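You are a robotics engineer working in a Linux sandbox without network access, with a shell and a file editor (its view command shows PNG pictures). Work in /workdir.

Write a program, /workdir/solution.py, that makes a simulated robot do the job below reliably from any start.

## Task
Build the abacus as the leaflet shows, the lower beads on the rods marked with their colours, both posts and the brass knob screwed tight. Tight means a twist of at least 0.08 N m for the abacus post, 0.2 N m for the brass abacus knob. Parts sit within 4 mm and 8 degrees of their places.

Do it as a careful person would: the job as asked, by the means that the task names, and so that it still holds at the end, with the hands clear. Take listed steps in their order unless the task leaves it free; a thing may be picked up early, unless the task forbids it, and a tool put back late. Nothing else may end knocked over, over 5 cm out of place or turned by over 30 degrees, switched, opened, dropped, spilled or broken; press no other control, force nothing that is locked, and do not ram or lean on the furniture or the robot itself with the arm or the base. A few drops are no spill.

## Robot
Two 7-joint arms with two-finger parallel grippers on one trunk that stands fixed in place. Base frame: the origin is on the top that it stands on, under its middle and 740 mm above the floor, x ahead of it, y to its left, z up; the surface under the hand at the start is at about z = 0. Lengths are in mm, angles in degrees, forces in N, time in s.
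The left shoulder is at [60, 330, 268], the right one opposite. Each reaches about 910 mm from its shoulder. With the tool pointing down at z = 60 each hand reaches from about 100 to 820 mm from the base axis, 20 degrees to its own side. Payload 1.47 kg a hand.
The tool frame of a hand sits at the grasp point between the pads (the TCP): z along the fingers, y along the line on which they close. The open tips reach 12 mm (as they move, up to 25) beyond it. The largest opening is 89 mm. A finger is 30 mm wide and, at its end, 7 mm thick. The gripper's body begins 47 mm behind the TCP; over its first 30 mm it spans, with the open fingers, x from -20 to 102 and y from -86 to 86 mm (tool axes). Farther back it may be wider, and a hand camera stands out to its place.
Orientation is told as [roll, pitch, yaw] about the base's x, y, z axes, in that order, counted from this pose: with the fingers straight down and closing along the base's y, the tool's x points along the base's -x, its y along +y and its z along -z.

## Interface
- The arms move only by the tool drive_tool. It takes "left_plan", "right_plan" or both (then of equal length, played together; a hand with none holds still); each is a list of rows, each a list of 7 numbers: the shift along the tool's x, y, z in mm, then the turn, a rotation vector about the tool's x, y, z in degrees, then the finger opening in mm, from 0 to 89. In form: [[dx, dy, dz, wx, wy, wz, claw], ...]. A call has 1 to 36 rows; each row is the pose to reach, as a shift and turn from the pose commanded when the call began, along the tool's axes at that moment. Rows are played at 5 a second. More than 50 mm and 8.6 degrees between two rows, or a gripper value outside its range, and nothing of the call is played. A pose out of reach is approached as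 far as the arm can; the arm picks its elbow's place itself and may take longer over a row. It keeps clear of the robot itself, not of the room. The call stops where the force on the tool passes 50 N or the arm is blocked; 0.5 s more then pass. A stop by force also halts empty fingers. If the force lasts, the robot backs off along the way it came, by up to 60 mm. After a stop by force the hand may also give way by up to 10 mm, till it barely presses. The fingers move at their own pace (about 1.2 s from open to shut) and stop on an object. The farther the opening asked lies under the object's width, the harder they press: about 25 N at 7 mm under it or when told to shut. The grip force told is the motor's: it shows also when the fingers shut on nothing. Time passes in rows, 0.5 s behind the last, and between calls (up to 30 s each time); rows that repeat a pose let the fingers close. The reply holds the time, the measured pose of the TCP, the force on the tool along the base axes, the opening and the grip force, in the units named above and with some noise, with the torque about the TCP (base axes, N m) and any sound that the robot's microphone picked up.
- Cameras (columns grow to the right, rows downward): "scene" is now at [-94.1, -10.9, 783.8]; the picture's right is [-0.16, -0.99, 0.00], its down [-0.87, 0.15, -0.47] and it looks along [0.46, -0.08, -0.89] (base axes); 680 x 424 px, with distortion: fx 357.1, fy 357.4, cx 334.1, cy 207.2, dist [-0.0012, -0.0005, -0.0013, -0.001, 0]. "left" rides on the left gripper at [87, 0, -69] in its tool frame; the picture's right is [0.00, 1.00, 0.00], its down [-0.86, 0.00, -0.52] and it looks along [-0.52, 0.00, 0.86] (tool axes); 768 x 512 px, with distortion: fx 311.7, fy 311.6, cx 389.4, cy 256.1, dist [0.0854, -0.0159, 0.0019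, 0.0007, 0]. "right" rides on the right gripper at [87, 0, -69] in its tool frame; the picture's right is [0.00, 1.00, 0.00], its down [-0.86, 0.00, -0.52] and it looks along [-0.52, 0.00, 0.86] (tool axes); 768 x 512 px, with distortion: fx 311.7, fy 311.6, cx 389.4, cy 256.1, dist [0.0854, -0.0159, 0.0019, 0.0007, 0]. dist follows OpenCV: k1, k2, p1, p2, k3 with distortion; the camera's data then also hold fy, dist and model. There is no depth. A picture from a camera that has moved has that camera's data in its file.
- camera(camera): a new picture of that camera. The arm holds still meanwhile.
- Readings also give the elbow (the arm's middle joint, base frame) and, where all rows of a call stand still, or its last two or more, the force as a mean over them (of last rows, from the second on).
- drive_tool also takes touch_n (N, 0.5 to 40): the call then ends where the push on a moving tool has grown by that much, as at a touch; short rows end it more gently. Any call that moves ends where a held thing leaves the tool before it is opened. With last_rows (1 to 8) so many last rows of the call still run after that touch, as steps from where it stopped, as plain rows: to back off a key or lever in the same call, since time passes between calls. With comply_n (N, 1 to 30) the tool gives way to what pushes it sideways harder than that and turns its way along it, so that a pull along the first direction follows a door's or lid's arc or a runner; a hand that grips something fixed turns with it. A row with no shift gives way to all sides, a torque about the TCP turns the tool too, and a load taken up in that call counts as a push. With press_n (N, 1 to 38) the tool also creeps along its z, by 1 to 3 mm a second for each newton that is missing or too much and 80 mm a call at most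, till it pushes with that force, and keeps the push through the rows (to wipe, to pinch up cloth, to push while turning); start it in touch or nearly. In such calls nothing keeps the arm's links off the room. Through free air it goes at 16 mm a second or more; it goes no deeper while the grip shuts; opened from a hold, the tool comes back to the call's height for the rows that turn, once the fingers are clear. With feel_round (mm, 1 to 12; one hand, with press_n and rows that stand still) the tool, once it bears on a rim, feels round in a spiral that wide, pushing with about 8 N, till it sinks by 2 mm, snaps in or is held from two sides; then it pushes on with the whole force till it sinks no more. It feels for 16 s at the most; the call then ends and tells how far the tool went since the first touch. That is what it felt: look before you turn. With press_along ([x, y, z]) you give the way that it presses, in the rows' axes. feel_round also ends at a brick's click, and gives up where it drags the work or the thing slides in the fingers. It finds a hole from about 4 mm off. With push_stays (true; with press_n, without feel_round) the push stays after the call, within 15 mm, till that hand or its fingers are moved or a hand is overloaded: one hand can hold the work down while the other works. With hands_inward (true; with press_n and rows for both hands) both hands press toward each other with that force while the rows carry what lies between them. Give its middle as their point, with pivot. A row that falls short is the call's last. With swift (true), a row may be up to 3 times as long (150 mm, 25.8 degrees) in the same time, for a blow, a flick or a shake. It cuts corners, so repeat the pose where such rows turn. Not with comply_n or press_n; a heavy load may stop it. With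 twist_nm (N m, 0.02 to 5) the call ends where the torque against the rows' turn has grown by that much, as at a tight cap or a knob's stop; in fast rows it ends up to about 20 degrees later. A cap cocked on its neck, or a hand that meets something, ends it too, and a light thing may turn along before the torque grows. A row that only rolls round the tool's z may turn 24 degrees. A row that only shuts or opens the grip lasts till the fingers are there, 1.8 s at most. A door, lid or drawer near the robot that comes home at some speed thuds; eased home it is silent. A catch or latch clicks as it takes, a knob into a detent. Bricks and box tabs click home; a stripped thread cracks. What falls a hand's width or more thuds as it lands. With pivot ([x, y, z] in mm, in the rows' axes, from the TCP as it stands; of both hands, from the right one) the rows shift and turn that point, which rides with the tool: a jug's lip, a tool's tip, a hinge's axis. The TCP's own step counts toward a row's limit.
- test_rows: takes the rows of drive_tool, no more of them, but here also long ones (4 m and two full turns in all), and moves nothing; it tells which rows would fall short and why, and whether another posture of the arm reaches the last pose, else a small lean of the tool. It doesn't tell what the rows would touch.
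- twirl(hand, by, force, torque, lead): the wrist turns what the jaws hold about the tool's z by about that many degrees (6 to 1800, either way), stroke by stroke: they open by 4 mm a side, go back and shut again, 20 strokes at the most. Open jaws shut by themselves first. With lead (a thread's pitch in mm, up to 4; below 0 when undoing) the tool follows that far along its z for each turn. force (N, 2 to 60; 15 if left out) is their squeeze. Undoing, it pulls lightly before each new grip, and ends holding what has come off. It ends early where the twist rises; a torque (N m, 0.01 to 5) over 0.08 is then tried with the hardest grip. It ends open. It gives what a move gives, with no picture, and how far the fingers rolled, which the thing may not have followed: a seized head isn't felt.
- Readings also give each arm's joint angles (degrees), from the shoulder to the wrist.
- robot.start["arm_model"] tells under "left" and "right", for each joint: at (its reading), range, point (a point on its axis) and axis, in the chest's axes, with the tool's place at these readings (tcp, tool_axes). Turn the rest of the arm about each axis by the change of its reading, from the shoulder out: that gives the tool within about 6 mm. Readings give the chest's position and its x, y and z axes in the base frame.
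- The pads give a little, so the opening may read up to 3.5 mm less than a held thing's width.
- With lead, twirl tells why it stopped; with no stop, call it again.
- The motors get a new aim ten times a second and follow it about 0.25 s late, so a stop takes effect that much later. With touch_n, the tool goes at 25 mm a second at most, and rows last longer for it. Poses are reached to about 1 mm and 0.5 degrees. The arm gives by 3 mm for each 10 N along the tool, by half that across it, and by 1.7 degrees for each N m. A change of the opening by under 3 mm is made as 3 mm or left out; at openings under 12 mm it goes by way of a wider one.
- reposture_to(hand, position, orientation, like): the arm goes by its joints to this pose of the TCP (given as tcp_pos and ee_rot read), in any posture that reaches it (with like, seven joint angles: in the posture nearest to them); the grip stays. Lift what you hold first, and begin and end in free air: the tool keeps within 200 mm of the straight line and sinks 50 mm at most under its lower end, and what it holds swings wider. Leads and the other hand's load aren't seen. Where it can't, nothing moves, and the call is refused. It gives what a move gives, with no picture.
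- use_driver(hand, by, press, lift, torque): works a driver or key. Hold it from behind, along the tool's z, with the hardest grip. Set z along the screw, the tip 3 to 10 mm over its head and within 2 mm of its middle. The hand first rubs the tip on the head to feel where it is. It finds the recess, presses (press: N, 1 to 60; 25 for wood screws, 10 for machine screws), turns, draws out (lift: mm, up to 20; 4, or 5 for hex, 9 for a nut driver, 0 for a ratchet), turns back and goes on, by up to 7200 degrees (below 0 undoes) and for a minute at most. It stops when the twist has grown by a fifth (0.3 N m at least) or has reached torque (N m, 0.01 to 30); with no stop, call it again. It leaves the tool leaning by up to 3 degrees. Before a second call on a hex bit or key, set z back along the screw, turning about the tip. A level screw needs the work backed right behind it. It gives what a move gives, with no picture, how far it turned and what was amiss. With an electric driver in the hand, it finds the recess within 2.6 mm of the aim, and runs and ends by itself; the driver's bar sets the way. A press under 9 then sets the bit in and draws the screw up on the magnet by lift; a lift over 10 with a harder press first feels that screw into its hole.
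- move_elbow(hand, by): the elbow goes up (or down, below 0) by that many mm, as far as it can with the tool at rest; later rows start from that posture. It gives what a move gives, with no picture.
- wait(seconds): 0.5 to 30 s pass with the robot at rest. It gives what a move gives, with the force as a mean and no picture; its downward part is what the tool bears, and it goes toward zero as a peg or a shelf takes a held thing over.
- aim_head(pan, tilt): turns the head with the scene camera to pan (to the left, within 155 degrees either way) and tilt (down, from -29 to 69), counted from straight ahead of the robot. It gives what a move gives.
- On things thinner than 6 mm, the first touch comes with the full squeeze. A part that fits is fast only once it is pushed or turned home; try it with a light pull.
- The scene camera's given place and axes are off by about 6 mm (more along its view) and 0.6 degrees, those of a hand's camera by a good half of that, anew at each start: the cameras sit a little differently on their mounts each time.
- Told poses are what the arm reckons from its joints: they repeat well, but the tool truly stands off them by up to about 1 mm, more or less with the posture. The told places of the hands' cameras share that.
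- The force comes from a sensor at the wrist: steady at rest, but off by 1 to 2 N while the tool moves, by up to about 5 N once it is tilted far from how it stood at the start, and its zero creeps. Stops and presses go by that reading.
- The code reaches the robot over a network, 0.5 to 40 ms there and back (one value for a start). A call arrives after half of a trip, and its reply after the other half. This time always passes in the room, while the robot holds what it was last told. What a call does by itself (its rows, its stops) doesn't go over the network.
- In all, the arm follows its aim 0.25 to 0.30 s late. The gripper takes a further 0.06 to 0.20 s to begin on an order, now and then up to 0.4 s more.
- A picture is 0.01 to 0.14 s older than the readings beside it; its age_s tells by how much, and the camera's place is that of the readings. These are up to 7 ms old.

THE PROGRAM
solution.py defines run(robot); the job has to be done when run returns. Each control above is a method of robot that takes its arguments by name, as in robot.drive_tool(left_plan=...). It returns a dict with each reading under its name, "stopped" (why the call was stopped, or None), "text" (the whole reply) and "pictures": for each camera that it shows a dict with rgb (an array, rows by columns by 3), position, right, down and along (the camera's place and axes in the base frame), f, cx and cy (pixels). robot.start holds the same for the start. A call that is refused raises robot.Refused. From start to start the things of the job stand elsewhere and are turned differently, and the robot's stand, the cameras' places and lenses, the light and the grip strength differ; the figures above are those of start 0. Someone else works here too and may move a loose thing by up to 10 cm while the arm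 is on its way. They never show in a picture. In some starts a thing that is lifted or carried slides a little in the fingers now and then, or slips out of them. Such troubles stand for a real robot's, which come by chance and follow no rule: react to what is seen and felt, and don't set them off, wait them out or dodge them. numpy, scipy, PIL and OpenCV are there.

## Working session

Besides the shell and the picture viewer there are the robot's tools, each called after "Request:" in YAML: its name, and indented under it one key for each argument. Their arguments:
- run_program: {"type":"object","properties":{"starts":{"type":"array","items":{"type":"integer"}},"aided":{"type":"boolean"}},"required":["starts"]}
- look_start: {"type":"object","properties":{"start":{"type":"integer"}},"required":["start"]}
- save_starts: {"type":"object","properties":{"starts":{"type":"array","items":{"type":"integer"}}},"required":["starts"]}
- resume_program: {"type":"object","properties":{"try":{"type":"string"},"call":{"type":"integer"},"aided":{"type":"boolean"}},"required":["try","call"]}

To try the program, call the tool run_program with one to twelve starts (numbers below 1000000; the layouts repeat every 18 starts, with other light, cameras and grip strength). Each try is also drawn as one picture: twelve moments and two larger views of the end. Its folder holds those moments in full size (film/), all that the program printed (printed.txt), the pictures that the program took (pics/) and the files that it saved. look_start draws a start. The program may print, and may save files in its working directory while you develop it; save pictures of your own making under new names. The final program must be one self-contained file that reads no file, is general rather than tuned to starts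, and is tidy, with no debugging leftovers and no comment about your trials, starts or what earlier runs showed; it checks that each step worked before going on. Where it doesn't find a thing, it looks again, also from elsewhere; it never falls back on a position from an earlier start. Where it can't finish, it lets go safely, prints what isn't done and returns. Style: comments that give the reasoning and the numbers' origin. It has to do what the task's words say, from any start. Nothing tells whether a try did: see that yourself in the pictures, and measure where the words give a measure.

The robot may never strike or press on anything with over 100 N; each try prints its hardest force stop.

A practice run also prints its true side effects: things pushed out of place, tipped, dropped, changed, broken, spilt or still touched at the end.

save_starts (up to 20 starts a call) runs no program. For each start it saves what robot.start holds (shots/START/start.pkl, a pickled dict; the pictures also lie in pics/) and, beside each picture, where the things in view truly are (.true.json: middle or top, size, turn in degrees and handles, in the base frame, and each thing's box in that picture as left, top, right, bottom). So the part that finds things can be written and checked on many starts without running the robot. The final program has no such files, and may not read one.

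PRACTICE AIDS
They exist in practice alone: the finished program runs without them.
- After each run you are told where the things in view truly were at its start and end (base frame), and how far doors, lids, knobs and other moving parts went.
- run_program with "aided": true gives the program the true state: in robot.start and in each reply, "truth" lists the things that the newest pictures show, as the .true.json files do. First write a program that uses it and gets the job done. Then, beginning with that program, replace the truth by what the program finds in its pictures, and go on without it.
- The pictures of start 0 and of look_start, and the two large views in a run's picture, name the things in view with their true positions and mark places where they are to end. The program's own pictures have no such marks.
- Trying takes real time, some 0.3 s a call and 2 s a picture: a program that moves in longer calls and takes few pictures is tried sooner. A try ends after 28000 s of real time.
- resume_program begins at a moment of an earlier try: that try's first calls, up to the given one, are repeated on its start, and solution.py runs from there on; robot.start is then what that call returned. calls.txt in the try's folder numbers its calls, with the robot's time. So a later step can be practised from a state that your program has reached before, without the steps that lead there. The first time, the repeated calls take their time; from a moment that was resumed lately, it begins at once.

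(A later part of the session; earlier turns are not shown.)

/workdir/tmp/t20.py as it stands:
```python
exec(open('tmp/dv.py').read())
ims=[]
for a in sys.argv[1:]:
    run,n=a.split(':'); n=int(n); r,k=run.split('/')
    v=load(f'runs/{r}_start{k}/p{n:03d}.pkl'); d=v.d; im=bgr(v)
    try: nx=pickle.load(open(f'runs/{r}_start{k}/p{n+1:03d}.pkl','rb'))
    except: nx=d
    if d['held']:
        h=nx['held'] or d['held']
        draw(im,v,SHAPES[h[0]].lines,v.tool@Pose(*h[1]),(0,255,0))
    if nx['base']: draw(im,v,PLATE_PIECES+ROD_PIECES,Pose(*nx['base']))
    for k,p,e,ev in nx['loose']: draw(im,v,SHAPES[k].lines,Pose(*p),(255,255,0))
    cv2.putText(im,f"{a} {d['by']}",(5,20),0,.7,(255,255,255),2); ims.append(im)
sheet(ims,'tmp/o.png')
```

Request:
run_program:
  starts: [47,48,49,50,51,52,53,54,55,56,57,60]
  aided: true

```text
start 47: the program ran to its end; ended at 1148 s after 647 calls; force stops 0; side effects: none; picture: runs/026_start47/film.png
truly, at the start (base frame, mm): toy abacus base middle [410.0, -80.0, 103.0], turned -90.0 degrees; green abacus bead middle [545.0, 43.0, 10.0], turned -4.0 degrees; green abacus bead middle [535.0, 239.0, 10.0], turned -81.0 degrees; green abacus bead middle [321.0, -409.0, 10.0], turned 152.0 degrees; green abacus bead middle [327.0, -114.0, 10.0], turned 21.0 degrees; yellow abacus bead middle [507.0, -257.0, 10.0], turned -27.0 degrees; yellow abacus bead middle [473.0, -504.0, 10.0], turned 49.0 degrees; yellow abacus bead middle [183.0, -334.0, 10.0], turned -101.0 degrees; yellow abacus bead middle [174.0, 111.0, 10.0], turned 115.0 degrees; blue abacus bead middle [315.0, 70.0, 10.0], turned 128.0 degrees; blue abacus bead middle [227.0, -95.0, 10.0], turned -156.0 degrees; blue abacus bead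 middle [319.0, 264.0, 10.0], turned -106.0 degrees; blue abacus bead middle [469.0, 324.0, 10.0], turned -66.0 degrees; red abacus bead middle [242.0, 40.0, 10.0], turned -68.0 degrees; red abacus bead middle [371.0, 144.0, 10.0], turned 17.0 degrees; red abacus bead middle [547.0, 149.0, 10.0], turned 133.0 degrees
truly, at the end (base frame, mm): toy abacus base middle [409.0, -80.0, 103.0], turned -90.0 degrees; green abacus bead middle [409.0, -36.0, 102.0], turned 70.0 degrees; green abacus bead middle [409.0, -36.0, 62.0], turned -99.0 degrees; green abacus bead middle [409.0, -36.0, 42.0], turned 138.0 degrees; green abacus bead middle [409.0, -36.0, 82.0], turned 100.0 degrees; yellow abacus bead middle [409.0, -81.0, 62.0], turned -66.0 degrees; yellow abacus bead middle [409.0, -80.0, 82.0], turned 76.0 degrees; yellow abacus bead middle [409.0, -80.0, 102.0], turned 22.0 degrees; yellow abacus bead middle [409.0, -81.0, 42.0], turned -157.0 degrees; blue abacus bead middle [409.0, -124.0, 62.0], turned 122.0 degrees; blue abacus bead middle [410.0, -124.0, 42.0], turned -135.0 degrees; blue abacus bead middle [410.0, -124.0, 82.0], turned -73.0 degrees; blue abacus bead middle [410.0, -124.0, 102.0], turned -111.0 degrees; red abacus bead middle [409.0, -80.0, 152.0], turned 18.0 degrees; red abacus bead middle [409.0, -36.0, 152.0], turned 30.0 degrees; red abacus bead middle [410.0, -124.0, 152.0], turned 46.0 degrees
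1144 The abacus is built.

start 48: the program ran to its end; ended at 1173 s after 702 calls; force stops 0; side effects: none; picture: runs/026_start48/film.png
truly, at the start (base frame, mm): toy abacus base middle [410.0, -80.0, 103.0], turned -90.0 degrees; green abacus bead middle [535.0, -140.0, 10.0], turned 175.0 degrees; green abacus bead middle [354.0, 202.0, 10.0], turned -17.0 degrees; green abacus bead middle [407.0, -404.0, 10.0], turned 106.0 degrees; green abacus bead middle [177.0, 263.0, 10.0], turned -91.0 degrees; yellow abacus bead middle [295.0, -155.0, 10.0], turned 4.0 degrees; yellow abacus bead middle [205.0, -427.0, 10.0], turned 81.0 degrees; yellow abacus bead middle [218.0, -173.0, 10.0], turned -172.0 degrees; yellow abacus bead middle [545.0, 166.0, 10.0], turned 82.0 degrees; blue abacus bead middle [429.0, 114.0, 10.0], turned 19.0 degrees; blue abacus bead middle [316.0, -310.0, 10.0], turned 63.0 degrees; blue abacus bead middle [170.0, 164.0, 10.0], turned 172.0 degrees; blue abacus bead middle [327.0, 49.0, 10.0], turned 21.0 degrees; red abacus bead middle [447.0, -237.0, 10.0], turned 169.0 degrees; red abacus bead middle [341.0, 292.0, 10.0], turned 41.0 degrees; red abacus bead middle [265.0, 309.0, 10.0], turned 98.0 degrees
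truly, at the end (base frame, mm): toy abacus base middle [410.0, -80.0, 103.0], turned -90.0 degrees; green abacus bead middle [410.0, -36.0, 82.0], turned -103.0 degrees; green abacus bead middle [410.0, -37.0, 42.0], turned -50.0 degrees; green abacus bead middle [410.0, -36.0, 62.0], turned 113.0 degrees; green abacus bead middle [410.0, -36.0, 102.0], turned -35.0 degrees; yellow abacus bead middle [409.0, -80.0, 42.0], turned 107.0 degrees; yellow abacus bead middle [410.0, -80.0, 102.0], turned -137.0 degrees; yellow abacus bead middle [410.0, -79.0, 62.0], turned -76.0 degrees; yellow abacus bead middle [410.0, -80.0, 82.0], turned 12.0 degrees; blue abacus bead middle [409.0, -124.0, 42.0], turned -7.0 degrees; blue abacus bead middle [409.0, -125.0, 62.0], turned -157.0 degrees; blue abacus bead middle [410.0, -125.0, 102.0], turned 77.0 degrees; blue abacus bead middle [409.0, -124.0, 82.0], turned 40.0 degrees; red abacus bead middle [409.0, -36.0, 152.0], turned -162.0 degrees; red abacus bead middle [409.0, -123.0, 152.0], turned 15.0 degrees; red abacus bead middle [409.0, -79.0, 152.0], turned 54.0 degrees
451 Trying again: the fingers missed the green part
709 Trying again: stopped in row 5 (right hand): the held thing left the tool; the commanded pose is now the measured one
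1168 The abacus is built.

start 49: the program ran to its end; ended at 1255 s after 744 calls; force stops 0; side effects: none; picture: runs/026_start49/film.png
truly, at the start (base frame, mm): toy abacus base middle [344.0, -90.0, 103.0], turned -80.0 degrees; green abacus bead middle [120.0, -180.0, 10.0], turned 81.0 degrees; green abacus bead middle [42.0, -125.0, 10.0], turned -60.0 degrees; green abacus bead middle [380.0, -302.0, 10.0], turned 179.0 degrees; green abacus bead middle [85.0, 30.0, 10.0], turned 123.0 degrees; yellow abacus bead middle [201.0, -454.0, 10.0], turned 30.0 degrees; yellow abacus bead middle [55.0, -247.0, 10.0], turned 58.0 degrees; yellow abacus bead middle [222.0, 187.0, 10.0], turned 13.0 degrees; blue abacus bead middle [147.0, 135.0, 10.0], turned -14.0 degrees; blue abacus bead middle [219.0, 311.0, 10.0], turned -133.0 degrees; blue abacus bead middle [242.0, -115.0, 10.0], turned -171.0 degrees; red abacus bead middle [170.0, -104.0, 10.0], turned -137.0 degrees; red abacus bead middle [38.0, 133.0, 10.0], turned 126.0 degrees; red abacus bead middle [150.0, 62.0, 10.0], turned 153.0 degrees; white abacus beam middle [369.0, 137.0, 6.0], turned 98.0 degrees; black abacus rail middle [287.0, -341.0, 7.0], turned -90.0 degrees
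truly, at the end (base frame, mm): toy abacus base middle [343.0, -90.0, 103.0], turned -80.0 degrees; green abacus bead middle [335.0, -48.0, 82.0], turned 35.0 degrees; green abacus bead middle [336.0, -47.0, 62.0], turned 52.0 degrees; green abacus bead middle [336.0, -47.0, 42.0], turned -164.0 degrees; green abacus bead middle [335.0, -47.0, 102.0], turned 83.0 degrees; yellow abacus bead middle [343.0, -90.0, 82.0], turned 151.0 degrees; yellow abacus bead middle [343.0, -91.0, 102.0], turned -14.0 degrees; yellow abacus bead middle [343.0, -91.0, 62.0], turned 77.0 degrees; yellow abacus bead middle [343.0, -90.0, 42.0], turned 21.0 degrees; blue abacus bead middle [351.0, -134.0, 62.0], turned -74.0 degrees; blue abacus bead middle [351.0, -134.0, 102.0], turned 88.0 degrees; blue abacus bead middle [351.0, -134.0, 82.0], turned 66.0 degrees; blue abacus bead middle [350.0, -134.0, 42.0], turned 124.0 degrees; red abacus bead middle [343.0, -91.0, 152.0], turned -68.0 degrees; red abacus bead middle [351.0, -134.0, 152.0], turned -8.0 degrees; red abacus bead middle [336.0, -47.0, 152.0], turned 100.0 degrees
1252 The abacus is built.

start 50: the program ran to its end; ended at 1109 s after 661 calls; force stops 0; side effects: none; picture: runs/026_start50/film.png
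truly, at the start (base frame, mm): toy abacus base middle [425.0, -165.0, 103.0], turned -89.0 degrees; green abacus bead middle [436.0, 156.0, 10.0], turned 73.0 degrees; green abacus bead middle [532.0, -261.0, 10.0], turned 169.0 degrees; green abacus bead middle [242.0, -188.0, 10.0], turned 118.0 degrees; green abacus bead middle [314.0, -37.0, 10.0], turned -82.0 degrees; yellow abacus bead middle [257.0, -265.0, 10.0], turned 161.0 degrees; yellow abacus bead middle [237.0, -496.0, 10.0], turned -162.0 degrees; yellow abacus bead middle [415.0, -316.0, 10.0], turned -178.0 degrees; yellow abacus bead middle [501.0, 36.0, 10.0], turned -167.0 degrees; blue abacus bead middle [237.0, -103.0, 10.0], turned -92.0 degrees; blue abacus bead middle [306.0, -199.0, 10.0], turned -168.0 degrees; blue abacus bead middle [166.0, -25.0, 10.0], turned 74.0 degrees; blue abacus bead middle [67.0, 88.0, 10.0], turned -175.0 degrees; red abacus bead middle [227.0, 19.0, 10.0], turned 106.0 degrees; red abacus bead middle [409.0, 39.0, 10.0], turned -171.0 degrees; white abacus beam middle [305.0, 209.0, 6.0], turned 85.0 degrees
truly, at the end (base frame, mm): toy abacus base middle [425.0, -164.0, 103.0], turned -89.0 degrees; green abacus bead middle [423.0, -120.0, 102.0], turned 59.0 degrees; green abacus bead middle [424.0, -121.0, 42.0], turned -164.0 degrees; green abacus bead middle [423.0, -120.0, 82.0], turned 59.0 degrees; green abacus bead middle [424.0, -121.0, 62.0], turned -178.0 degrees; yellow abacus bead middle [424.0, -164.0, 62.0], turned 105.0 degrees; yellow abacus bead middle [424.0, -164.0, 82.0], turned -111.0 degrees; yellow abacus bead middle [425.0, -165.0, 102.0], turned -162.0 degrees; yellow abacus bead middle [424.0, -164.0, 42.0], turned 159.0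 degrees; blue abacus bead middle [425.0, -209.0, 62.0], turned -157.0 degrees; blue abacus bead middle [425.0, -209.0, 42.0], turned -121.0 degrees; blue abacus bead middle [426.0, -209.0, 82.0], turned 73.0 degrees; blue abacus bead middle [425.0, -208.0, 102.0], turned -122.0 degrees; red abacus bead middle [426.0, -209.0, 152.0], turned -17.0 degrees; red abacus bead middle [425.0, -165.0, 152.0], turned 78.0 degrees; red abacus bead middle [424.0, -121.0, 152.0], turned -166.0 degrees
528 Trying again: the fingers missed the yellow part
1105 The abacus is built.

start 51: the program ran to its end; ended at 1119 s after 653 calls; force stops 0; side effects: none; picture: runs/026_start51/film.png
truly, at the start (base frame, mm): toy abacus base middle [388.0, -242.0, 103.0], turned 28.0 degrees; green abacus bead middle [403.0, -8.0, 10.0], turned 104.0 degrees; green abacus bead middle [327.0, -86.0, 10.0], turned 20.0 degrees; green abacus bead middle [451.0, -415.0, 10.0], turned -172.0 degrees; green abacus bead middle [348.0, 148.0, 10.0], turned 52.0 degrees; yellow abacus bead middle [166.0, -587.0, 10.0], turned 24.0 degrees; yellow abacus bead middle [230.0, -197.0, 10.0], turned -115.0 degrees; yellow abacus bead middle [221.0, -396.0, 10.0], turned 39.0 degrees; yellow abacus bead middle [401.0, -89.0, 10.0], turned 8.0 degrees; blue abacus bead middle [511.0, 178.0, 10.0], turned -18.0 degrees; blue abacus bead middle [431.0, -481.0, 10.0], turned 104.0 degrees; blue abacus bead middle [471.0, -17.0, 10.0], turned 11.0 degrees; blue abacus bead middle [229.0, -62.0, 10.0], turned 3.0 degrees; red abacus bead middle [238.0, -463.0, 10.0], turned -164.0 degrees; red abacus bead middle [255.0, 159.0, 10.0], turned -29.0 degrees; red abacus bead middle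 [335.0, 79.0, 10.0], turned 67.0 degrees
truly, at the end (base frame, mm): toy abacus base middle [388.0, -242.0, 103.0], turned 28.0 degrees; green abacus bead middle [348.0, -263.0, 42.0], turned 12.0 degrees; green abacus bead middle [348.0, -263.0, 82.0], turned 1.0 degrees; green abacus bead middle [348.0, -263.0, 62.0], turned -161.0 degrees; green abacus bead middle [349.0, -264.0, 102.0], turned 4.0 degrees; yellow abacus bead middle [388.0, -242.0, 82.0], turned 112.0 degrees; yellow abacus bead middle [388.0, -242.0, 62.0], turned -141.0 degrees; yellow abacus bead middle [388.0, -242.0, 102.0], turned 140.0 degrees; yellow abacus bead middle [388.0, -243.0, 42.0], turned 11.0 degrees; blue abacus bead middle [426.0, -220.0, 82.0], turned -30.0 degrees; blue abacus bead middle [426.0, -221.0, 42.0], turned 58.0 degrees; blue abacus bead middle [426.0, -221.0, 62.0], turned -30.0 degrees; blue abacus bead middle [426.0, -222.0, 102.0], turned 57.0 degrees; red abacus bead middle [426.0, -222.0, 152.0], turned 137.0 degrees; red abacus bead middle [387.0, -243.0, 152.0], turned -81.0 degrees; red abacus bead middle [349.0, -263.0, 152.0], turned 28.0 degrees
1114 The abacus is built.

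start 52: the program ran to its end; ended at 1122 s after 645 calls; force stops 0; side effects: none; picture: runs/026_start52/film.png
truly, at the start (base frame, mm): toy abacus base middle [416.0, -31.0, 103.0], turned 92.0 degrees; green abacus bead middle [317.0, 8.0, 10.0], turned -175.0 degrees; green abacus bead middle [528.0, 301.0, 10.0], turned 111.0 degrees; green abacus bead middle [312.0, 61.0, 10.0], turned 179.0 degrees; green abacus bead middle [226.0, 318.0, 10.0], turned -150.0 degrees; yellow abacus bead middle [566.0, -318.0, 10.0], turned -88.0 degrees; yellow abacus bead middle [309.0, -58.0, 10.0], turned 157.0 degrees; yellow abacus bead middle [542.0, -155.0, 10.0], turned 23.0 degrees; yellow abacus bead middle [371.0, 213.0, 10.0], turned -55.0 degrees; blue abacus bead middle [237.0, 193.0, 10.0], turned -34.0 degrees; blue abacus bead middle [527.0, 51.0, 10.0], turned -169.0 degrees; blue abacus bead middle [453.0, 169.0, 10.0], turned 28.0 degrees; blue abacus bead middle [257.0, 5.0, 10.0], turned -11.0 degrees; red abacus bead middle [239.0, -282.0, 10.0], turned 65.0 degrees; red abacus bead middle [155.0, 52.0, 10.0], turned -149.0 degrees; red abacus bead middle [353.0, 404.0, 10.0], turned 26.0 degrees
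truly, at the end (base frame, mm): toy abacus base middle [415.0, -31.0, 103.0], turned 92.0 degrees; green abacus bead middle [416.0, -75.0, 82.0], turned -115.0 degrees; green abacus bead middle [417.0, -74.0, 62.0], turned 84.0 degrees; green abacus bead middle [417.0, -75.0, 42.0], turned 166.0 degrees; green abacus bead middle [416.0, -75.0, 102.0], turned 175.0 degrees; yellow abacus bead middle [415.0, -31.0, 82.0], turned -83.0 degrees; yellow abacus bead middle [415.0, -30.0, 102.0], turned 176.0 degrees; yellow abacus bead middle [416.0, -31.0, 42.0], turned 32.0 degrees; yellow abacus bead middle [415.0, -31.0, 62.0], turned -84.0 degrees; blue abacus bead middle [414.0, 13.0, 82.0], turned -71.0 degrees; blue abacus bead middle [414.0, 13.0, 62.0], turned -172.0 degrees; blue abacus bead middle [414.0, 13.0, 42.0], turned 8.0 degrees; blue abacus bead middle [414.0, 13.0, 102.0], turned -27.0 degrees; red abacus bead middle [414.0, 13.0, 152.0], turned -173.0 degrees; red abacus bead middle [417.0, -74.0, 152.0], turned -130.0 degrees; red abacus bead middle [416.0, -30.0, 152.0], turned -61.0 degrees
1118 The abacus is built.

start 53: the program ran to its end; ended at 1197 s after 692 calls; force stops 0; side effects: none; picture: runs/026_start53/film.png
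truly, at the start (base frame, mm): toy abacus base middle [423.0, 152.0, 103.0], turned -83.0 degrees; green abacus bead middle [265.0, 400.0, 10.0], turned 65.0 degrees; green abacus bead middle [180.0, 42.0, 10.0], turned 126.0 degrees; green abacus bead middle [537.0, -48.0, 10.0], turned -9.0 degrees; green abacus bead middle [311.0, 252.0, 10.0], turned -90.0 degrees; yellow abacus bead middle [315.0, -42.0, 10.0], turned -156.0 degrees; yellow abacus bead middle [110.0, -99.0, 10.0], turned -40.0 degrees; yellow abacus bead middle [303.0, 109.0, 10.0], turned -54.0 degrees; yellow abacus bead middle [345.0, 317.0, 10.0], turned 16.0 degrees; blue abacus bead middle [226.0, 118.0, 10.0], turned 162.0 degrees; blue abacus bead middle [543.0, 125.0, 10.0], turned 88.0 degrees; blue abacus bead middle [147.0, 238.0, 10.0], turned -112.0 degrees; red abacus bead middle [87.0, 14.0, 10.0], turned -14.0 degrees; red abacus bead middle [428.0, 573.0, 10.0], turned -157.0 degrees; white abacus beam middle [461.0, 404.0, 6.0], turned 44.0 degrees; black abacus rail middle [299.0, -306.0, 7.0], turned 38.0 degrees
truly, at the end (base frame, mm): toy abacus base middle [423.0, 152.0, 103.0], turned -83.0 degrees; green abacus bead middle [418.0, 195.0, 102.0], turned 52.0 degrees; green abacus bead middle [417.0, 195.0, 62.0], turned 106.0 degrees; green abacus bead middle [418.0, 195.0, 82.0], turned 13.0 degrees; green abacus bead middle [417.0, 195.0, 42.0], turned -99.0 degrees; yellow abacus bead middle [423.0, 151.0, 62.0], turned -112.0 degrees; yellow abacus bead middle [422.0, 152.0, 102.0], turned 15.0 degrees; yellow abacus bead middle [423.0, 151.0, 42.0], turned -55.0 degrees; yellow abacus bead middle [423.0, 152.0, 82.0], turned 45.0 degrees; blue abacus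 bead middle [428.0, 108.0, 42.0], turned -124.0 degrees; blue abacus bead middle [427.0, 108.0, 62.0], turned 100.0 degrees; blue abacus bead middle [428.0, 109.0, 102.0], turned -61.0 degrees; blue abacus bead middle [428.0, 109.0, 82.0], turned 19.0 degrees; red abacus bead middle [429.0, 108.0, 152.0], turned 10.0 degrees; red abacus bead middle [418.0, 196.0, 152.0], turned 178.0 degrees; red abacus bead middle [423.0, 152.0, 152.0], turned 98.0 degrees
1194 The abacus is built.

start 54: the program ran to its end; ended at 1182 s after 687 calls; force stops 0; side effects: none; picture: runs/026_start54/film.png
truly, at the start (base frame, mm): toy abacus base middle [380.0, -98.0, 103.0], turned -90.0 degrees; green abacus bead middle [197.0, -161.0, 10.0], turned -179.0 degrees; green abacus bead middle [356.0, 79.0, 10.0], turned -21.0 degrees; green abacus bead middle [239.0, -105.0, 10.0], turned -108.0 degrees; green abacus bead middle [295.0, 263.0, 10.0], turned 117.0 degrees; yellow abacus bead middle [76.0, -198.0, 10.0], turned -72.0 degrees; yellow abacus bead middle [294.0, -21.0, 10.0], turned 100.0 degrees; yellow abacus bead middle [524.0, -153.0, 10.0], turned -136.0 degrees; yellow abacus bead middle [76.0, 222.0, 10.0], turned 172.0 degrees; blue abacus bead middle [104.0, 84.0, 10.0], turned -24.0 degrees; blue abacus bead middle [448.0, -451.0, 10.0], turned 137.0 degrees; blue abacus bead middle [213.0, 18.0, 10.0], turned -172.0 degrees; blue abacus bead middle [379.0, 256.0, 10.0], turned -140.0 degrees; red abacus bead middle [142.0, 184.0, 10.0], turned -100.0 degrees; red abacus bead middle [501.0, 28.0, 10.0], turned 97.0 degrees; white abacus beam middle [496.0, 160.0, 6.0], turned -109.0 degrees
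truly, at the end (base frame, mm): toy abacus base middle [380.0, -98.0, 103.0], turned -90.0 degrees; green abacus bead middle [380.0, -54.0, 102.0], turned 165.0 degrees; green abacus bead middle [380.0, -54.0, 42.0], turned -130.0 degrees; green abacus bead middle [380.0, -54.0, 62.0], turned -142.0 degrees; green abacus bead middle [380.0, -54.0, 82.0], turned 77.0 degrees; yellow abacus bead middle [380.0, -98.0, 82.0], turned -17.0 degrees; yellow abacus bead middle [380.0, -98.0, 42.0], turned 153.0 degrees; yellow abacus bead middle [380.0, -99.0, 62.0], turned -90.0 degrees; yellow abacus bead middle [379.0, -98.0, 102.0], turned -168.0 degrees; blue abacus bead middle [380.0, -143.0, 102.0], turned -136.0 degrees; blue abacus bead middle [380.0, -142.0, 82.0], turned -178.0 degrees; blue abacus bead middle [379.0, -142.0, 42.0], turned -180.0 degrees; blue abacus bead middle [380.0, -142.0, 62.0], turned 71.0 degrees; red abacus bead middle [380.0, -142.0, 152.0], turned 108.0 degrees; red abacus bead middle [380.0, -98.0, 152.0], turned 160.0 degrees; red abacus bead middle [380.0, -54.0, 152.0], turned 92.0 degrees
1178 The abacus is built.

start 55: the program ran to its end; ended at 1145 s after 657 calls; force stops 0; side effects: none; picture: runs/026_start55/film.png
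truly, at the start (base frame, mm): toy abacus base middle [470.0, -23.0, 103.0], turned -126.0 degrees; green abacus bead middle [414.0, 376.0, 10.0], turned 80.0 degrees; green abacus bead middle [197.0, 304.0, 10.0], turned -71.0 degrees; green abacus bead middle [506.0, -197.0, 10.0], turned 125.0 degrees; green abacus bead middle [299.0, -19.0, 10.0], turned -76.0 degrees; yellow abacus bead middle [264.0, -252.0, 10.0], turned 58.0 degrees; yellow abacus bead middle [189.0, -322.0, 10.0], turned -83.0 degrees; yellow abacus bead middle [170.0, 0.0, 10.0], turned -175.0 degrees; yellow abacus bead middle [273.0, 375.0, 10.0], turned 38.0 degrees; blue abacus bead middle [206.0, 142.0, 10.0], turned -86.0 degrees; blue abacus bead middle [412.0, -226.0, 10.0], turned 98.0 degrees; blue abacus bead middle [480.0, 183.0, 10.0], turned -131.0 degrees; blue abacus bead middle [326.0, 154.0, 10.0], turned -69.0 degrees; red abacus bead middle [287.0, -369.0, 10.0], turned 18.0 degrees; red abacus bead middle [389.0, 313.0, 10.0], turned 79.0 degrees; red abacus bead middle [240.0, 241.0, 10.0], turned 63.0 degrees
truly, at the end (base frame, mm): toy abacus base middle [469.0, -23.0, 103.0], turned -126.0 degrees; green abacus bead middle [495.0, 12.0, 82.0], turned 4.0 degrees; green abacus bead middle [495.0, 12.0, 102.0], turned -92.0 degrees; green abacus bead middle [495.0, 12.0, 42.0], turned 117.0 degrees; green abacus bead middle [495.0, 12.0, 62.0], turned -99.0 degrees; yellow abacus bead middle [469.0, -23.0, 62.0], turned -163.0 degrees; yellow abacus bead middle [470.0, -23.0, 102.0], turned -117.0 degrees; yellow abacus bead middle [469.0, -23.0, 42.0], turned 129.0 degrees; yellow abacus bead middle [470.0, -23.0, 82.0], turned -85.0 degrees; blue abacus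 bead middle [443.0, -59.0, 102.0], turned -130.0 degrees; blue abacus bead middle [443.0, -59.0, 42.0], turned 145.0 degrees; blue abacus bead middle [443.0, -59.0, 82.0], turned 162.0 degrees; blue abacus bead middle [443.0, -59.0, 62.0], turned -120.0 degrees; red abacus bead middle [443.0, -59.0, 152.0], turned 53.0 degrees; red abacus bead middle [495.0, 13.0, 152.0], turned -31.0 degrees; red abacus bead middle [469.0, -23.0, 152.0], turned -4.0 degrees
768 Trying again: the fingers missed the blue part
1142 The abacus is built.

start 56: the program ran to its end; ended at 1238 s after 733 calls; force stops 0; side effects: none; picture: runs/026_start56/film.png
truly, at the start (base frame, mm): toy abacus base middle [413.0, -141.0, 103.0], turned 97.0 degrees; green abacus bead middle [-32.0, 118.0, 10.0], turned 83.0 degrees; green abacus bead middle [178.0, 119.0, 10.0], turned -96.0 degrees; green abacus bead middle [302.0, -429.0, 10.0], turned 109.0 degrees; green abacus bead middle [291.0, 65.0, 10.0], turned -143.0 degrees; yellow abacus bead middle [260.0, -172.0, 10.0], turned -118.0 degrees; yellow abacus bead middle [296.0, -53.0, 10.0], turned -43.0 degrees; yellow abacus bead middle [173.0, -17.0, 10.0], turned -44.0 degrees; blue abacus bead middle [331.0, 133.0, 10.0], turned 73.0 degrees; blue abacus bead middle [281.0, -266.0, 10.0], turned -9.0 degrees; blue abacus bead middle [104.0, 230.0, 10.0], turned 96.0 degrees; blue abacus bead middle [278.0, 314.0, 10.0], turned 70.0 degrees; red abacus bead middle [220.0, -439.0, 10.0], turned -114.0 degrees; red abacus bead middle [62.0, -64.0, 10.0], turned 170.0 degrees; red abacus bead middle [402.0, 98.0, 10.0], turned -93.0 degrees; white abacus beam middle [483.0, 197.0, 6.0], turned -167.0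 degrees
truly, at the end (base frame, mm): toy abacus base middle [413.0, -141.0, 103.0], turned 97.0 degrees; green abacus bead middle [418.0, -184.0, 102.0], turned -179.0 degrees; green abacus bead middle [418.0, -184.0, 82.0], turned 165.0 degrees; green abacus bead middle [418.0, -185.0, 42.0], turned 134.0 degrees; green abacus bead middle [418.0, -185.0, 62.0], turned 163.0 degrees; yellow abacus bead middle [413.0, -141.0, 102.0], turned -121.0 degrees; yellow abacus bead middle [413.0, -141.0, 42.0], turned -126.0 degrees; yellow abacus bead middle [413.0, -140.0, 62.0], turned -86.0 degrees; yellow abacus bead middle [413.0, -140.0, 82.0], turned -50.0 degrees; blue abacus bead middle [408.0, -97.0, 62.0], turned 65.0 degrees; blue abacus bead middle [408.0, -97.0, 42.0], turned 64.0 degrees; blue abacus bead middle [408.0, -97.0, 102.0], turned 128.0 degrees; blue abacus bead middle [408.0, -97.0, 82.0], turned 83.0 degrees; red abacus bead middle [413.0, -141.0, 152.0], turned -89.0 degrees; red abacus bead middle [408.0, -98.0, 152.0], turned 41.0 degrees; red abacus bead middle [418.0, -185.0, 152.0], turned -134.0 degrees
1234 The abacus is built.

start 57: the program ran to its end; ended at 1113 s after 659 calls; force stops 0; side effects: none; picture: runs/026_start57/film.png
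truly, at the start (base frame, mm): toy abacus base middle [398.0, -176.0, 103.0], turned 6.0 degrees; green abacus bead middle [396.0, 116.0, 10.0], turned -138.0 degrees; green abacus bead middle [159.0, -151.0, 10.0], turned 68.0 degrees; green abacus bead middle [346.0, -42.0, 10.0], turned -144.0 degrees; yellow abacus bead middle [371.0, -323.0, 10.0], turned -36.0 degrees; yellow abacus bead middle [292.0, -304.0, 10.0], turned 25.0 degrees; yellow abacus bead middle [234.0, -240.0, 10.0], turned 155.0 degrees; yellow abacus bead middle [194.0, -5.0, 10.0], turned 64.0 degrees; blue abacus bead middle [484.0, -23.0, 10.0], turned 124.0 degrees; blue abacus bead middle [223.0, -319.0, 10.0], turned 127.0 degrees; blue abacus bead middle [232.0, -169.0, 10.0], turned 60.0 degrees; blue abacus bead middle [353.0, 17.0, 10.0], turned 175.0 degrees; red abacus bead middle [334.0, -423.0, 10.0], turned -160.0 degrees; red abacus bead middle [121.0, 44.0, 10.0], turned -162.0 degrees; red abacus bead middle [320.0, 220.0, 10.0], turned -168.0 degrees; white abacus beam middle [493.0, 142.0, 6.0], turned 83.0 degrees
truly, at the end (base frame, mm): toy abacus base middle [398.0, -176.0, 103.0], turned 6.0 degrees; green abacus bead middle [355.0, -181.0, 42.0], turned -103.0 degrees; green abacus bead middle [355.0, -181.0, 82.0], turned 73.0 degrees; green abacus bead middle [355.0, -181.0, 102.0], turned -154.0 degrees; green abacus bead middle [355.0, -181.0, 62.0], turned 137.0 degrees; yellow abacus bead middle [398.0, -176.0, 82.0], turned 2.0 degrees; yellow abacus bead middle [398.0, -177.0, 62.0], turned 5.0 degrees; yellow abacus bead middle [398.0, -176.0, 102.0], turned 122.0 degrees; yellow abacus bead middle [399.0, -176.0, 42.0], turned 36.0 degrees;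 blue abacus bead middle [442.0, -172.0, 62.0], turned 92.0 degrees; blue abacus bead middle [442.0, -171.0, 102.0], turned -158.0 degrees; blue abacus bead middle [442.0, -171.0, 42.0], turned 91.0 degrees; blue abacus bead middle [442.0, -172.0, 82.0], turned 140.0 degrees; red abacus bead middle [354.0, -181.0, 152.0], turned -85.0 degrees; red abacus bead middle [442.0, -172.0, 152.0], turned 42.0 degrees; red abacus bead middle [398.0, -177.0, 152.0], turned 144.0 degrees
1107 The abacus is built.

start 60: the program ran to its end; ended at 1202 s after 682 calls; force stops 0; side effects: none; picture: runs/026_start60/film.png
truly, at the start (base frame, mm): toy abacus base middle [344.0, -197.0, 103.0], turned -88.0 degrees; green abacus bead middle [218.0, 40.0, 10.0], turned 148.0 degrees; green abacus bead middle [469.0, -95.0, 10.0], turned -148.0 degrees; green abacus bead middle [482.0, -351.0, 10.0], turned -16.0 degrees; green abacus bead middle [94.0, -2.0, 10.0], turned -37.0 degrees; yellow abacus bead middle [207.0, -341.0, 10.0], turned -118.0 degrees; yellow abacus bead middle [571.0, -523.0, 10.0], turned 50.0 degrees; yellow abacus bead middle [184.0, -100.0, 10.0], turned 120.0 degrees; yellow abacus bead middle [169.0, 115.0, 10.0], turned 62.0 degrees; blue abacus bead middle [236.0, -175.0, 10.0], turned -163.0 degrees; blue abacus bead middle [112.0, -188.0, 10.0], turned 129.0 degrees; blue abacus bead middle [286.0, -22.0, 10.0], turned 23.0 degrees; blue abacus bead middle [372.0, -5.0, 10.0], turned 85.0 degrees; red abacus bead middle [205.0, -577.0, 10.0], turned 61.0 degrees; red abacus bead middle [294.0, 253.0, 10.0], turned -36.0 degrees; red abacus bead middle [305.0, 190.0, 10.0], turned 175.0 degrees
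truly, at the end (base frame, mm): toy abacus base middle [343.0, -197.0, 103.0], turned -88.0 degrees; green abacus bead middle [341.0, -152.0, 62.0], turned 59.0 degrees; green abacus bead middle [341.0, -153.0, 42.0], turned 160.0 degrees; green abacus bead middle [341.0, -153.0, 82.0], turned -8.0 degrees; green abacus bead middle [341.0, -152.0, 102.0], turned -142.0 degrees; yellow abacus bead middle [342.0, -197.0, 102.0], turned -48.0 degrees; yellow abacus bead middle [343.0, -197.0, 62.0], turned 95.0 degrees; yellow abacus bead middle [343.0, -197.0, 42.0], turned 59.0 degrees; yellow abacus bead middle [343.0, -197.0, 82.0], turned -8.0 degrees; blue abacus bead middle [344.0, -241.0, 82.0], turned -99.0 degrees; blue abacus bead middle [344.0, -240.0, 102.0], turned 75.0 degrees; blue abacus bead middle [345.0, -241.0, 62.0], turned -41.0 degrees; blue abacus bead middle [344.0, -240.0, 42.0], turned 61.0 degrees; red abacus bead middle [344.0, -241.0, 152.0], turned 91.0 degrees; red abacus bead middle [343.0, -197.0, 152.0], turned -35.0 degrees; red abacus bead middle [341.0, -152.0, 152.0], turned -160.0 degrees
1198 The abacus is built.
```

```bash
cd /workdir && python3 tmp/sum.py 026; ls runs/026_start47 | grep -v "^p[0-9]"; ls runs/026_start47/film
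```

```text
026_start47 done 20 t= 1148.4: [+0.14 r1274]; [+0.14 r1274]; [+0.29 r2020]; 1144  The abacus is built.
026_start48 done 20 t= 1172.6: [+0.14 r1276]; [+0.14 r1275]; 451  ! the fingers missed the green part; 546 OFFLIKE; 709  stopped in row 5 (right hand): the held thing left the tool; the commanded pose is now the measured; 709  ! stopped in row 5 (right hand): the held thing left the tool; the co; [+0.27 r2001]; 1167  The abacus is built.
026_start49 done 20 t= 1255.3: [+0.14 r1274]; [+0.14 r1274]; 383 OFFLIKE; 920 held 0.3,-4.6,0.3; 1002 held 0.9,-2.5,0.5; [+0.27 r2010]; 1251  The abacus is built.
026_start50 done 20 t= 1108.8: [+0.14 r1276]; [+0.14 r1282]; 527  ! the fingers missed the yellow part; [+0.29 r2011]; 1104  The abacus is built.
026_start51 done 20 t= 1118.5: [+0.14 r1276]; [+0.14 r1275]; 486 OFFLIKE; 768 held -0.8,1.6,-0.3; [+0.27 r2010]; 1114  The abacus is built.
026_start52 done 20 t= 1122.4: [+0.14 r1275]; [+0.14 r1275]; [+0.27 r2017]; 1117  The abacus is built.
026_start53 done 20 t= 1197.0: [+0.14 r1276]; [+0.14 r1276]; [+0.29 r2133]; 1193  The abacus is built.
026_start54 done 20 t= 1182.3: [+0.14 r1275]; [+0.14 r1275]; 498 held 1.6,-0.7,0.6; [+0.29 r2011]; 1178  The abacus is built.
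026_start55 done 20 t= 1145.3: [+0.14 r1274]; [+0.14 r1274]; 767  ! the fingers missed the blue part; [+0.29 r2010]; 1141  The abacus is built.
026_start56 done 20 t= 1237.7: [+0.14 r1281]; [+0.14 r1275]; [+0.27 r2007]; 1234  The abacus is built.
026_start57 done 20 t= 1113.4: [+0.14 r1276]; 223 held 0.2,2.3,0.3; [+0.14 r1276]; 881 held -0.2,-0.1,0.1 BASE MOVED; 889 held -0.7,0.6,0.2 BASE MOVED; [+0.27 r2133]; 1106  The abacus is built.
026_start60 done 20 t= 1202.4: [+0.14 r1275]; [+0.14 r1275]; 487 held -0.2,-6.8,0.1; 516 held 1.0,-3.6,0.8; 746 OFFLIKE; 952 held 0.0,-3.3,0.4; [+0.27 r2016]; 1198  The abacus is built.
calls.txt
film
film.png
log.txt
pics
printed.txt
solution.py
00_0s.png
01_33s.png
02_67s.png
03_112s.png
04_196s.png
05_279s.png
06_359s.png
07_496s.png
08_686s.png
09_894s.png
10_994s.png
11_1148s.png
```

View /workdir/runs/026_start48/film.png

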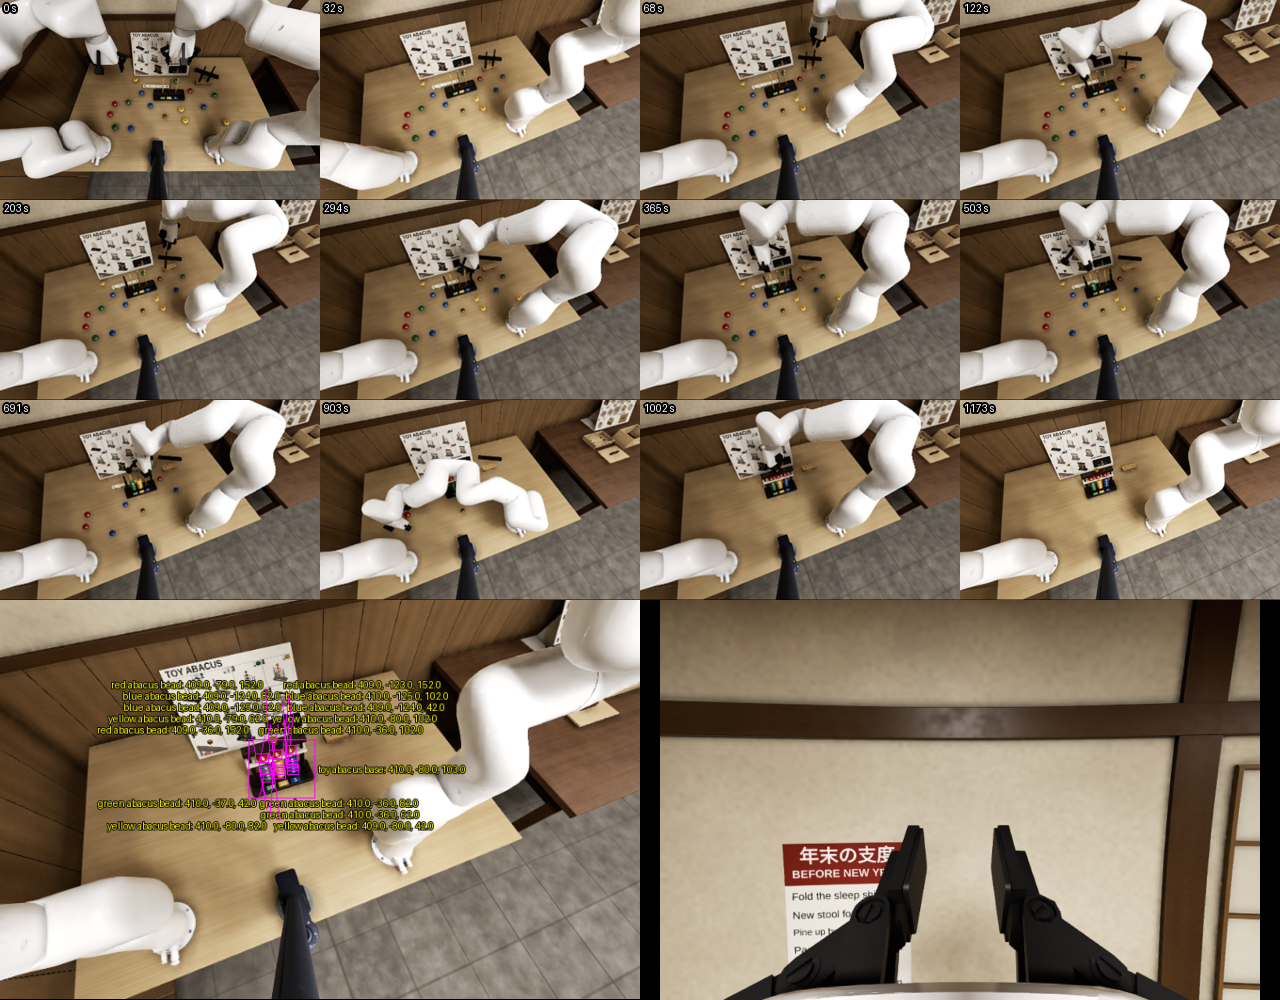

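```bash
cd /workdir && awk '$1>872 && $1<900' runs/026_start57/log.txt | grep -v "drive_" | sed -E 's/F\[.*//' | cut -c1-130; grep -h -B1 OFFLIKE runs/026_start*/log.txt | sed -E 's/g[0-9.]+ F\[[^]]*\]//' | cut -c1-190
```

```text
  873.3   PIC 93 right measure
  873.3 fit_base: 0.44 (0.0s)
  873.3 fit_base: 0.09 (0.0s)
  873.3 fit_base: 0.07 (0.0s)
  873.3 fit_base: 0.18 (0.0s)
  873.3 fit_base: 0.14 (0.0s)
  873.3 fit_base: 0.13 (0.0s)
  873.3 fit_base: 0.11 (0.0s)
  873.3 find_base: False [ 398.8 -175.9    0. ][0.  0.  5.7] (0.4s)
  876.4   repost  l [317.3, 329.8, 547.2] [0.1, -0.1, 180.0] g45.1 
  878.9   repost  r [317.4, -329.6, 547.7] [0.0, -0.1, -179.9] g26.8 
  880.4   aim_he  r [317.5, -329.7, 547.7] [0.0, -0.1, -179.9] g26.8 
  881.5   PIC 94 scene head_views
  881.5 fit_base: 0.51 (0.0s)
  881.5 fit_base: 0.43 (0.0s)
  881.5 fit_base: 0.43 (0.0s)
  881.5 fit_base: 0.46 (0.0s)
  881.5 find_base: True [ 398.8 -175.9    0. ][0.  0.  5.7] (0.2s)
  881.5 measure: False held [-0.2  0.1 26.4][-0.   0.1  0. ] (0.9s)
  884.9   PIC 95 right measure
  884.9 fit_base: 0.44 (0.0s)
  884.9 fit_base: 0.21 (0.0s)
  884.9 fit_base: 0.23 (0.0s)
  884.9 fit_base: 0.15 (0.0s)
  884.9 fit_base: 0.10 (0.0s)
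  884.9 fit_base: 0.10 (0.0s)
  884.9 fit_base: 0.12 (0.0s)
  884.9 find_base: False [ 398.8 -175.9    0. ][0.  0.  5.7] (0.4s)
  887.4   repost  r [317.1, -330.1, 547.4] [0.1, -0.2, 180.0] g26.8 
  888.4   aim_he  r [317.3, -330.2, 547.3] [0.1, -0.2, -179.9] g26.8 
  889.4   PIC 96 scene head_views
  889.4 fit_base: 0.51 (0.0s)
  889.4 fit_base: 0.43 (0.0s)
  889.4 fit_base: 0.43 (0.0s)
  889.4 fit_base: 0.46 (0.0s)
  889.4 find_base: True [ 398.8 -175.9    0. ][0.  0.  5.7] (0.2s)
  889.4 measure: False held [-0.7 -0.3 27.1][-0.   0.2  0. ] (0.9s)
  892.9   PIC 97 right measure
  892.9 fit_base: 0.44 (0.1s)
  892.9 fit_base: 0.15 (0.0s)
  892.9 fit_base: 0.22 (0.0s)
  892.9 fit_base: 0.15 (0.0s)
  892.9 fit_base: 0.11 (0.0s)
  892.9 fit_base: 0.10 (0.0s)
  892.9 fit_base: 0.12 (0.0s)
  892.9 find_base: False [ 398.8 -175.9    0. ][0.  0.  5.7] (0.4s)
  892.9 measure: True held [-0.7 -0.3 27.1][-0.   0.1  0. ] (0.6s)
  544.6   drive_  l [327.1, 330.0, 1081.9] [179.9, 64.9, -0.1]  q[3, -10, -1, 36, -2, 40, 1]    
  546.1   repost  l [528.5, -21.0, 697.0] [42.6, 43.4, -162.6]  q[16, -1, 20, 68, -1, 55, 37]    OFFLIKE [38. -0. -1. 67. -1. 56. 37.]
--
  380.2   repost  l [41.9, -124.4, 395.5] [-0.1, 0.1, -45.0]  q[41, -5, 48, 93, 4, 90, -136]    
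  383.6   repost  l [334.9, -47.0, 266.8] [-0.1, 0.2, 83.2]  q[30, -2, 23, 113, 1, 69, -44]    OFFLIKE [ 54.  -2.  -0. 113.  -0.  69. -43.]
--
  484.7   drive_  l [326.9, 328.8, 1081.5] [179.8, 64.8, -0.3]  q[2, -11, -1, 37, -1, 39, 1]    
  486.2   repost  l [538.2, -25.5, 698.3] [42.7, 43.3, -162.3]  q[17, 2, 21, 64, -3, 56, 38]    OFFLIKE [37.  2. -0. 64. -1. 56. 36.]
--
  743.8   drive_  l [326.1, 329.9, 1082.2] [179.8, 65.0, -0.3]  q[0, -10, 0, 34, 0, 40, 0]    
  746.1   repost  l [547.9, -3.5, 674.0] [47.3, 32.2, -161.2]  q[14, 1, 16, 68, 14, 58, 33]    OFFLIKE [36.  1. -5. 68. 14. 58. 33.]
```

```bash
cd /workdir && python3 tmp/t20.py 026/57:93 026/57:94; for d in runs/026_start*; do echo -n "${d#*start}: "; awk '/PIC.*measure/{m=1;next} m&&/fit_base/{printf "%s ",$3; m=0}' $d/log.txt; echo; done
```

```text
47: 0.89 0.90 0.92 0.92 0.85 0.83 0.83 0.83 0.91 0.86 0.87 0.85 0.81 0.80 0.81 0.88 1.00 0.85 0.85 0.77 0.97 1.00 
48: 0.88 0.91 0.90 0.89 0.84 0.84 0.83 0.80 0.88 0.81 0.90 0.91 0.84 0.82 0.82 0.86 1.00 0.84 0.85 0.81 1.00 1.00 
49: 0.90 0.92 0.87 0.86 0.82 0.81 0.81 0.81 0.88 0.88 0.88 0.88 0.83 0.82 0.85 0.79 0.99 0.80 0.80 0.74 0.99 0.47 
50: 0.95 0.95 0.89 0.89 0.85 0.84 0.82 0.82 0.89 0.90 0.88 0.86 0.82 0.82 0.80 0.83 0.99 0.74 0.78 0.70 0.98 0.98 
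51: 0.89 0.89 0.85 0.86 0.96 0.95 0.95 0.95 0.94 0.76 0.95 0.79 0.96 0.98 0.97 0.96 0.74 0.90 0.85 0.80 0.71 0.50 
52: 0.78 0.82 0.79 0.84 0.76 0.85 0.81 0.76 0.76 0.74 0.74 0.73 0.80 0.80 0.76 0.77 0.72 0.82 0.82 0.69 0.65 0.75 
53: 0.74 0.66 0.90 0.89 0.83 0.82 0.83 0.82 0.89 0.88 0.88 0.88 0.86 0.86 0.85 0.84 1.00 0.81 0.83 0.79 1.00 0.50 
54: 0.93 0.95 0.92 0.96 0.85 0.84 0.85 0.82 0.90 0.90 0.91 0.90 0.87 0.84 0.86 0.87 1.00 0.85 0.82 0.71 0.99 1.00 
55: 0.90 0.89 0.96 0.96 0.89 0.88 0.96 0.84 0.90 0.89 0.96 0.97 0.99 0.97 0.99 1.00 0.91 0.86 0.74 0.69 0.88 0.93 
56: 0.82 0.81 0.82 0.83 0.78 0.78 0.75 0.79 0.74 0.73 0.73 0.75 0.74 0.76 0.71 0.73 0.72 0.77 0.80 0.70 0.66 0.65 
57: 0.85 0.85 0.83 0.82 0.90 0.89 0.95 0.90 0.75 0.74 0.76 0.96 0.99 0.99 0.99 0.99 0.89 0.89 0.81 0.64 0.90 0.44 0.44 0.44 
60: 0.92 0.95 0.93 0.94 0.80 0.79 0.80 0.77 0.85 0.87 0.90 0.90 0.81 0.81 0.81 0.85 0.97 0.79 0.80 0.75 0.97 1.00 
```

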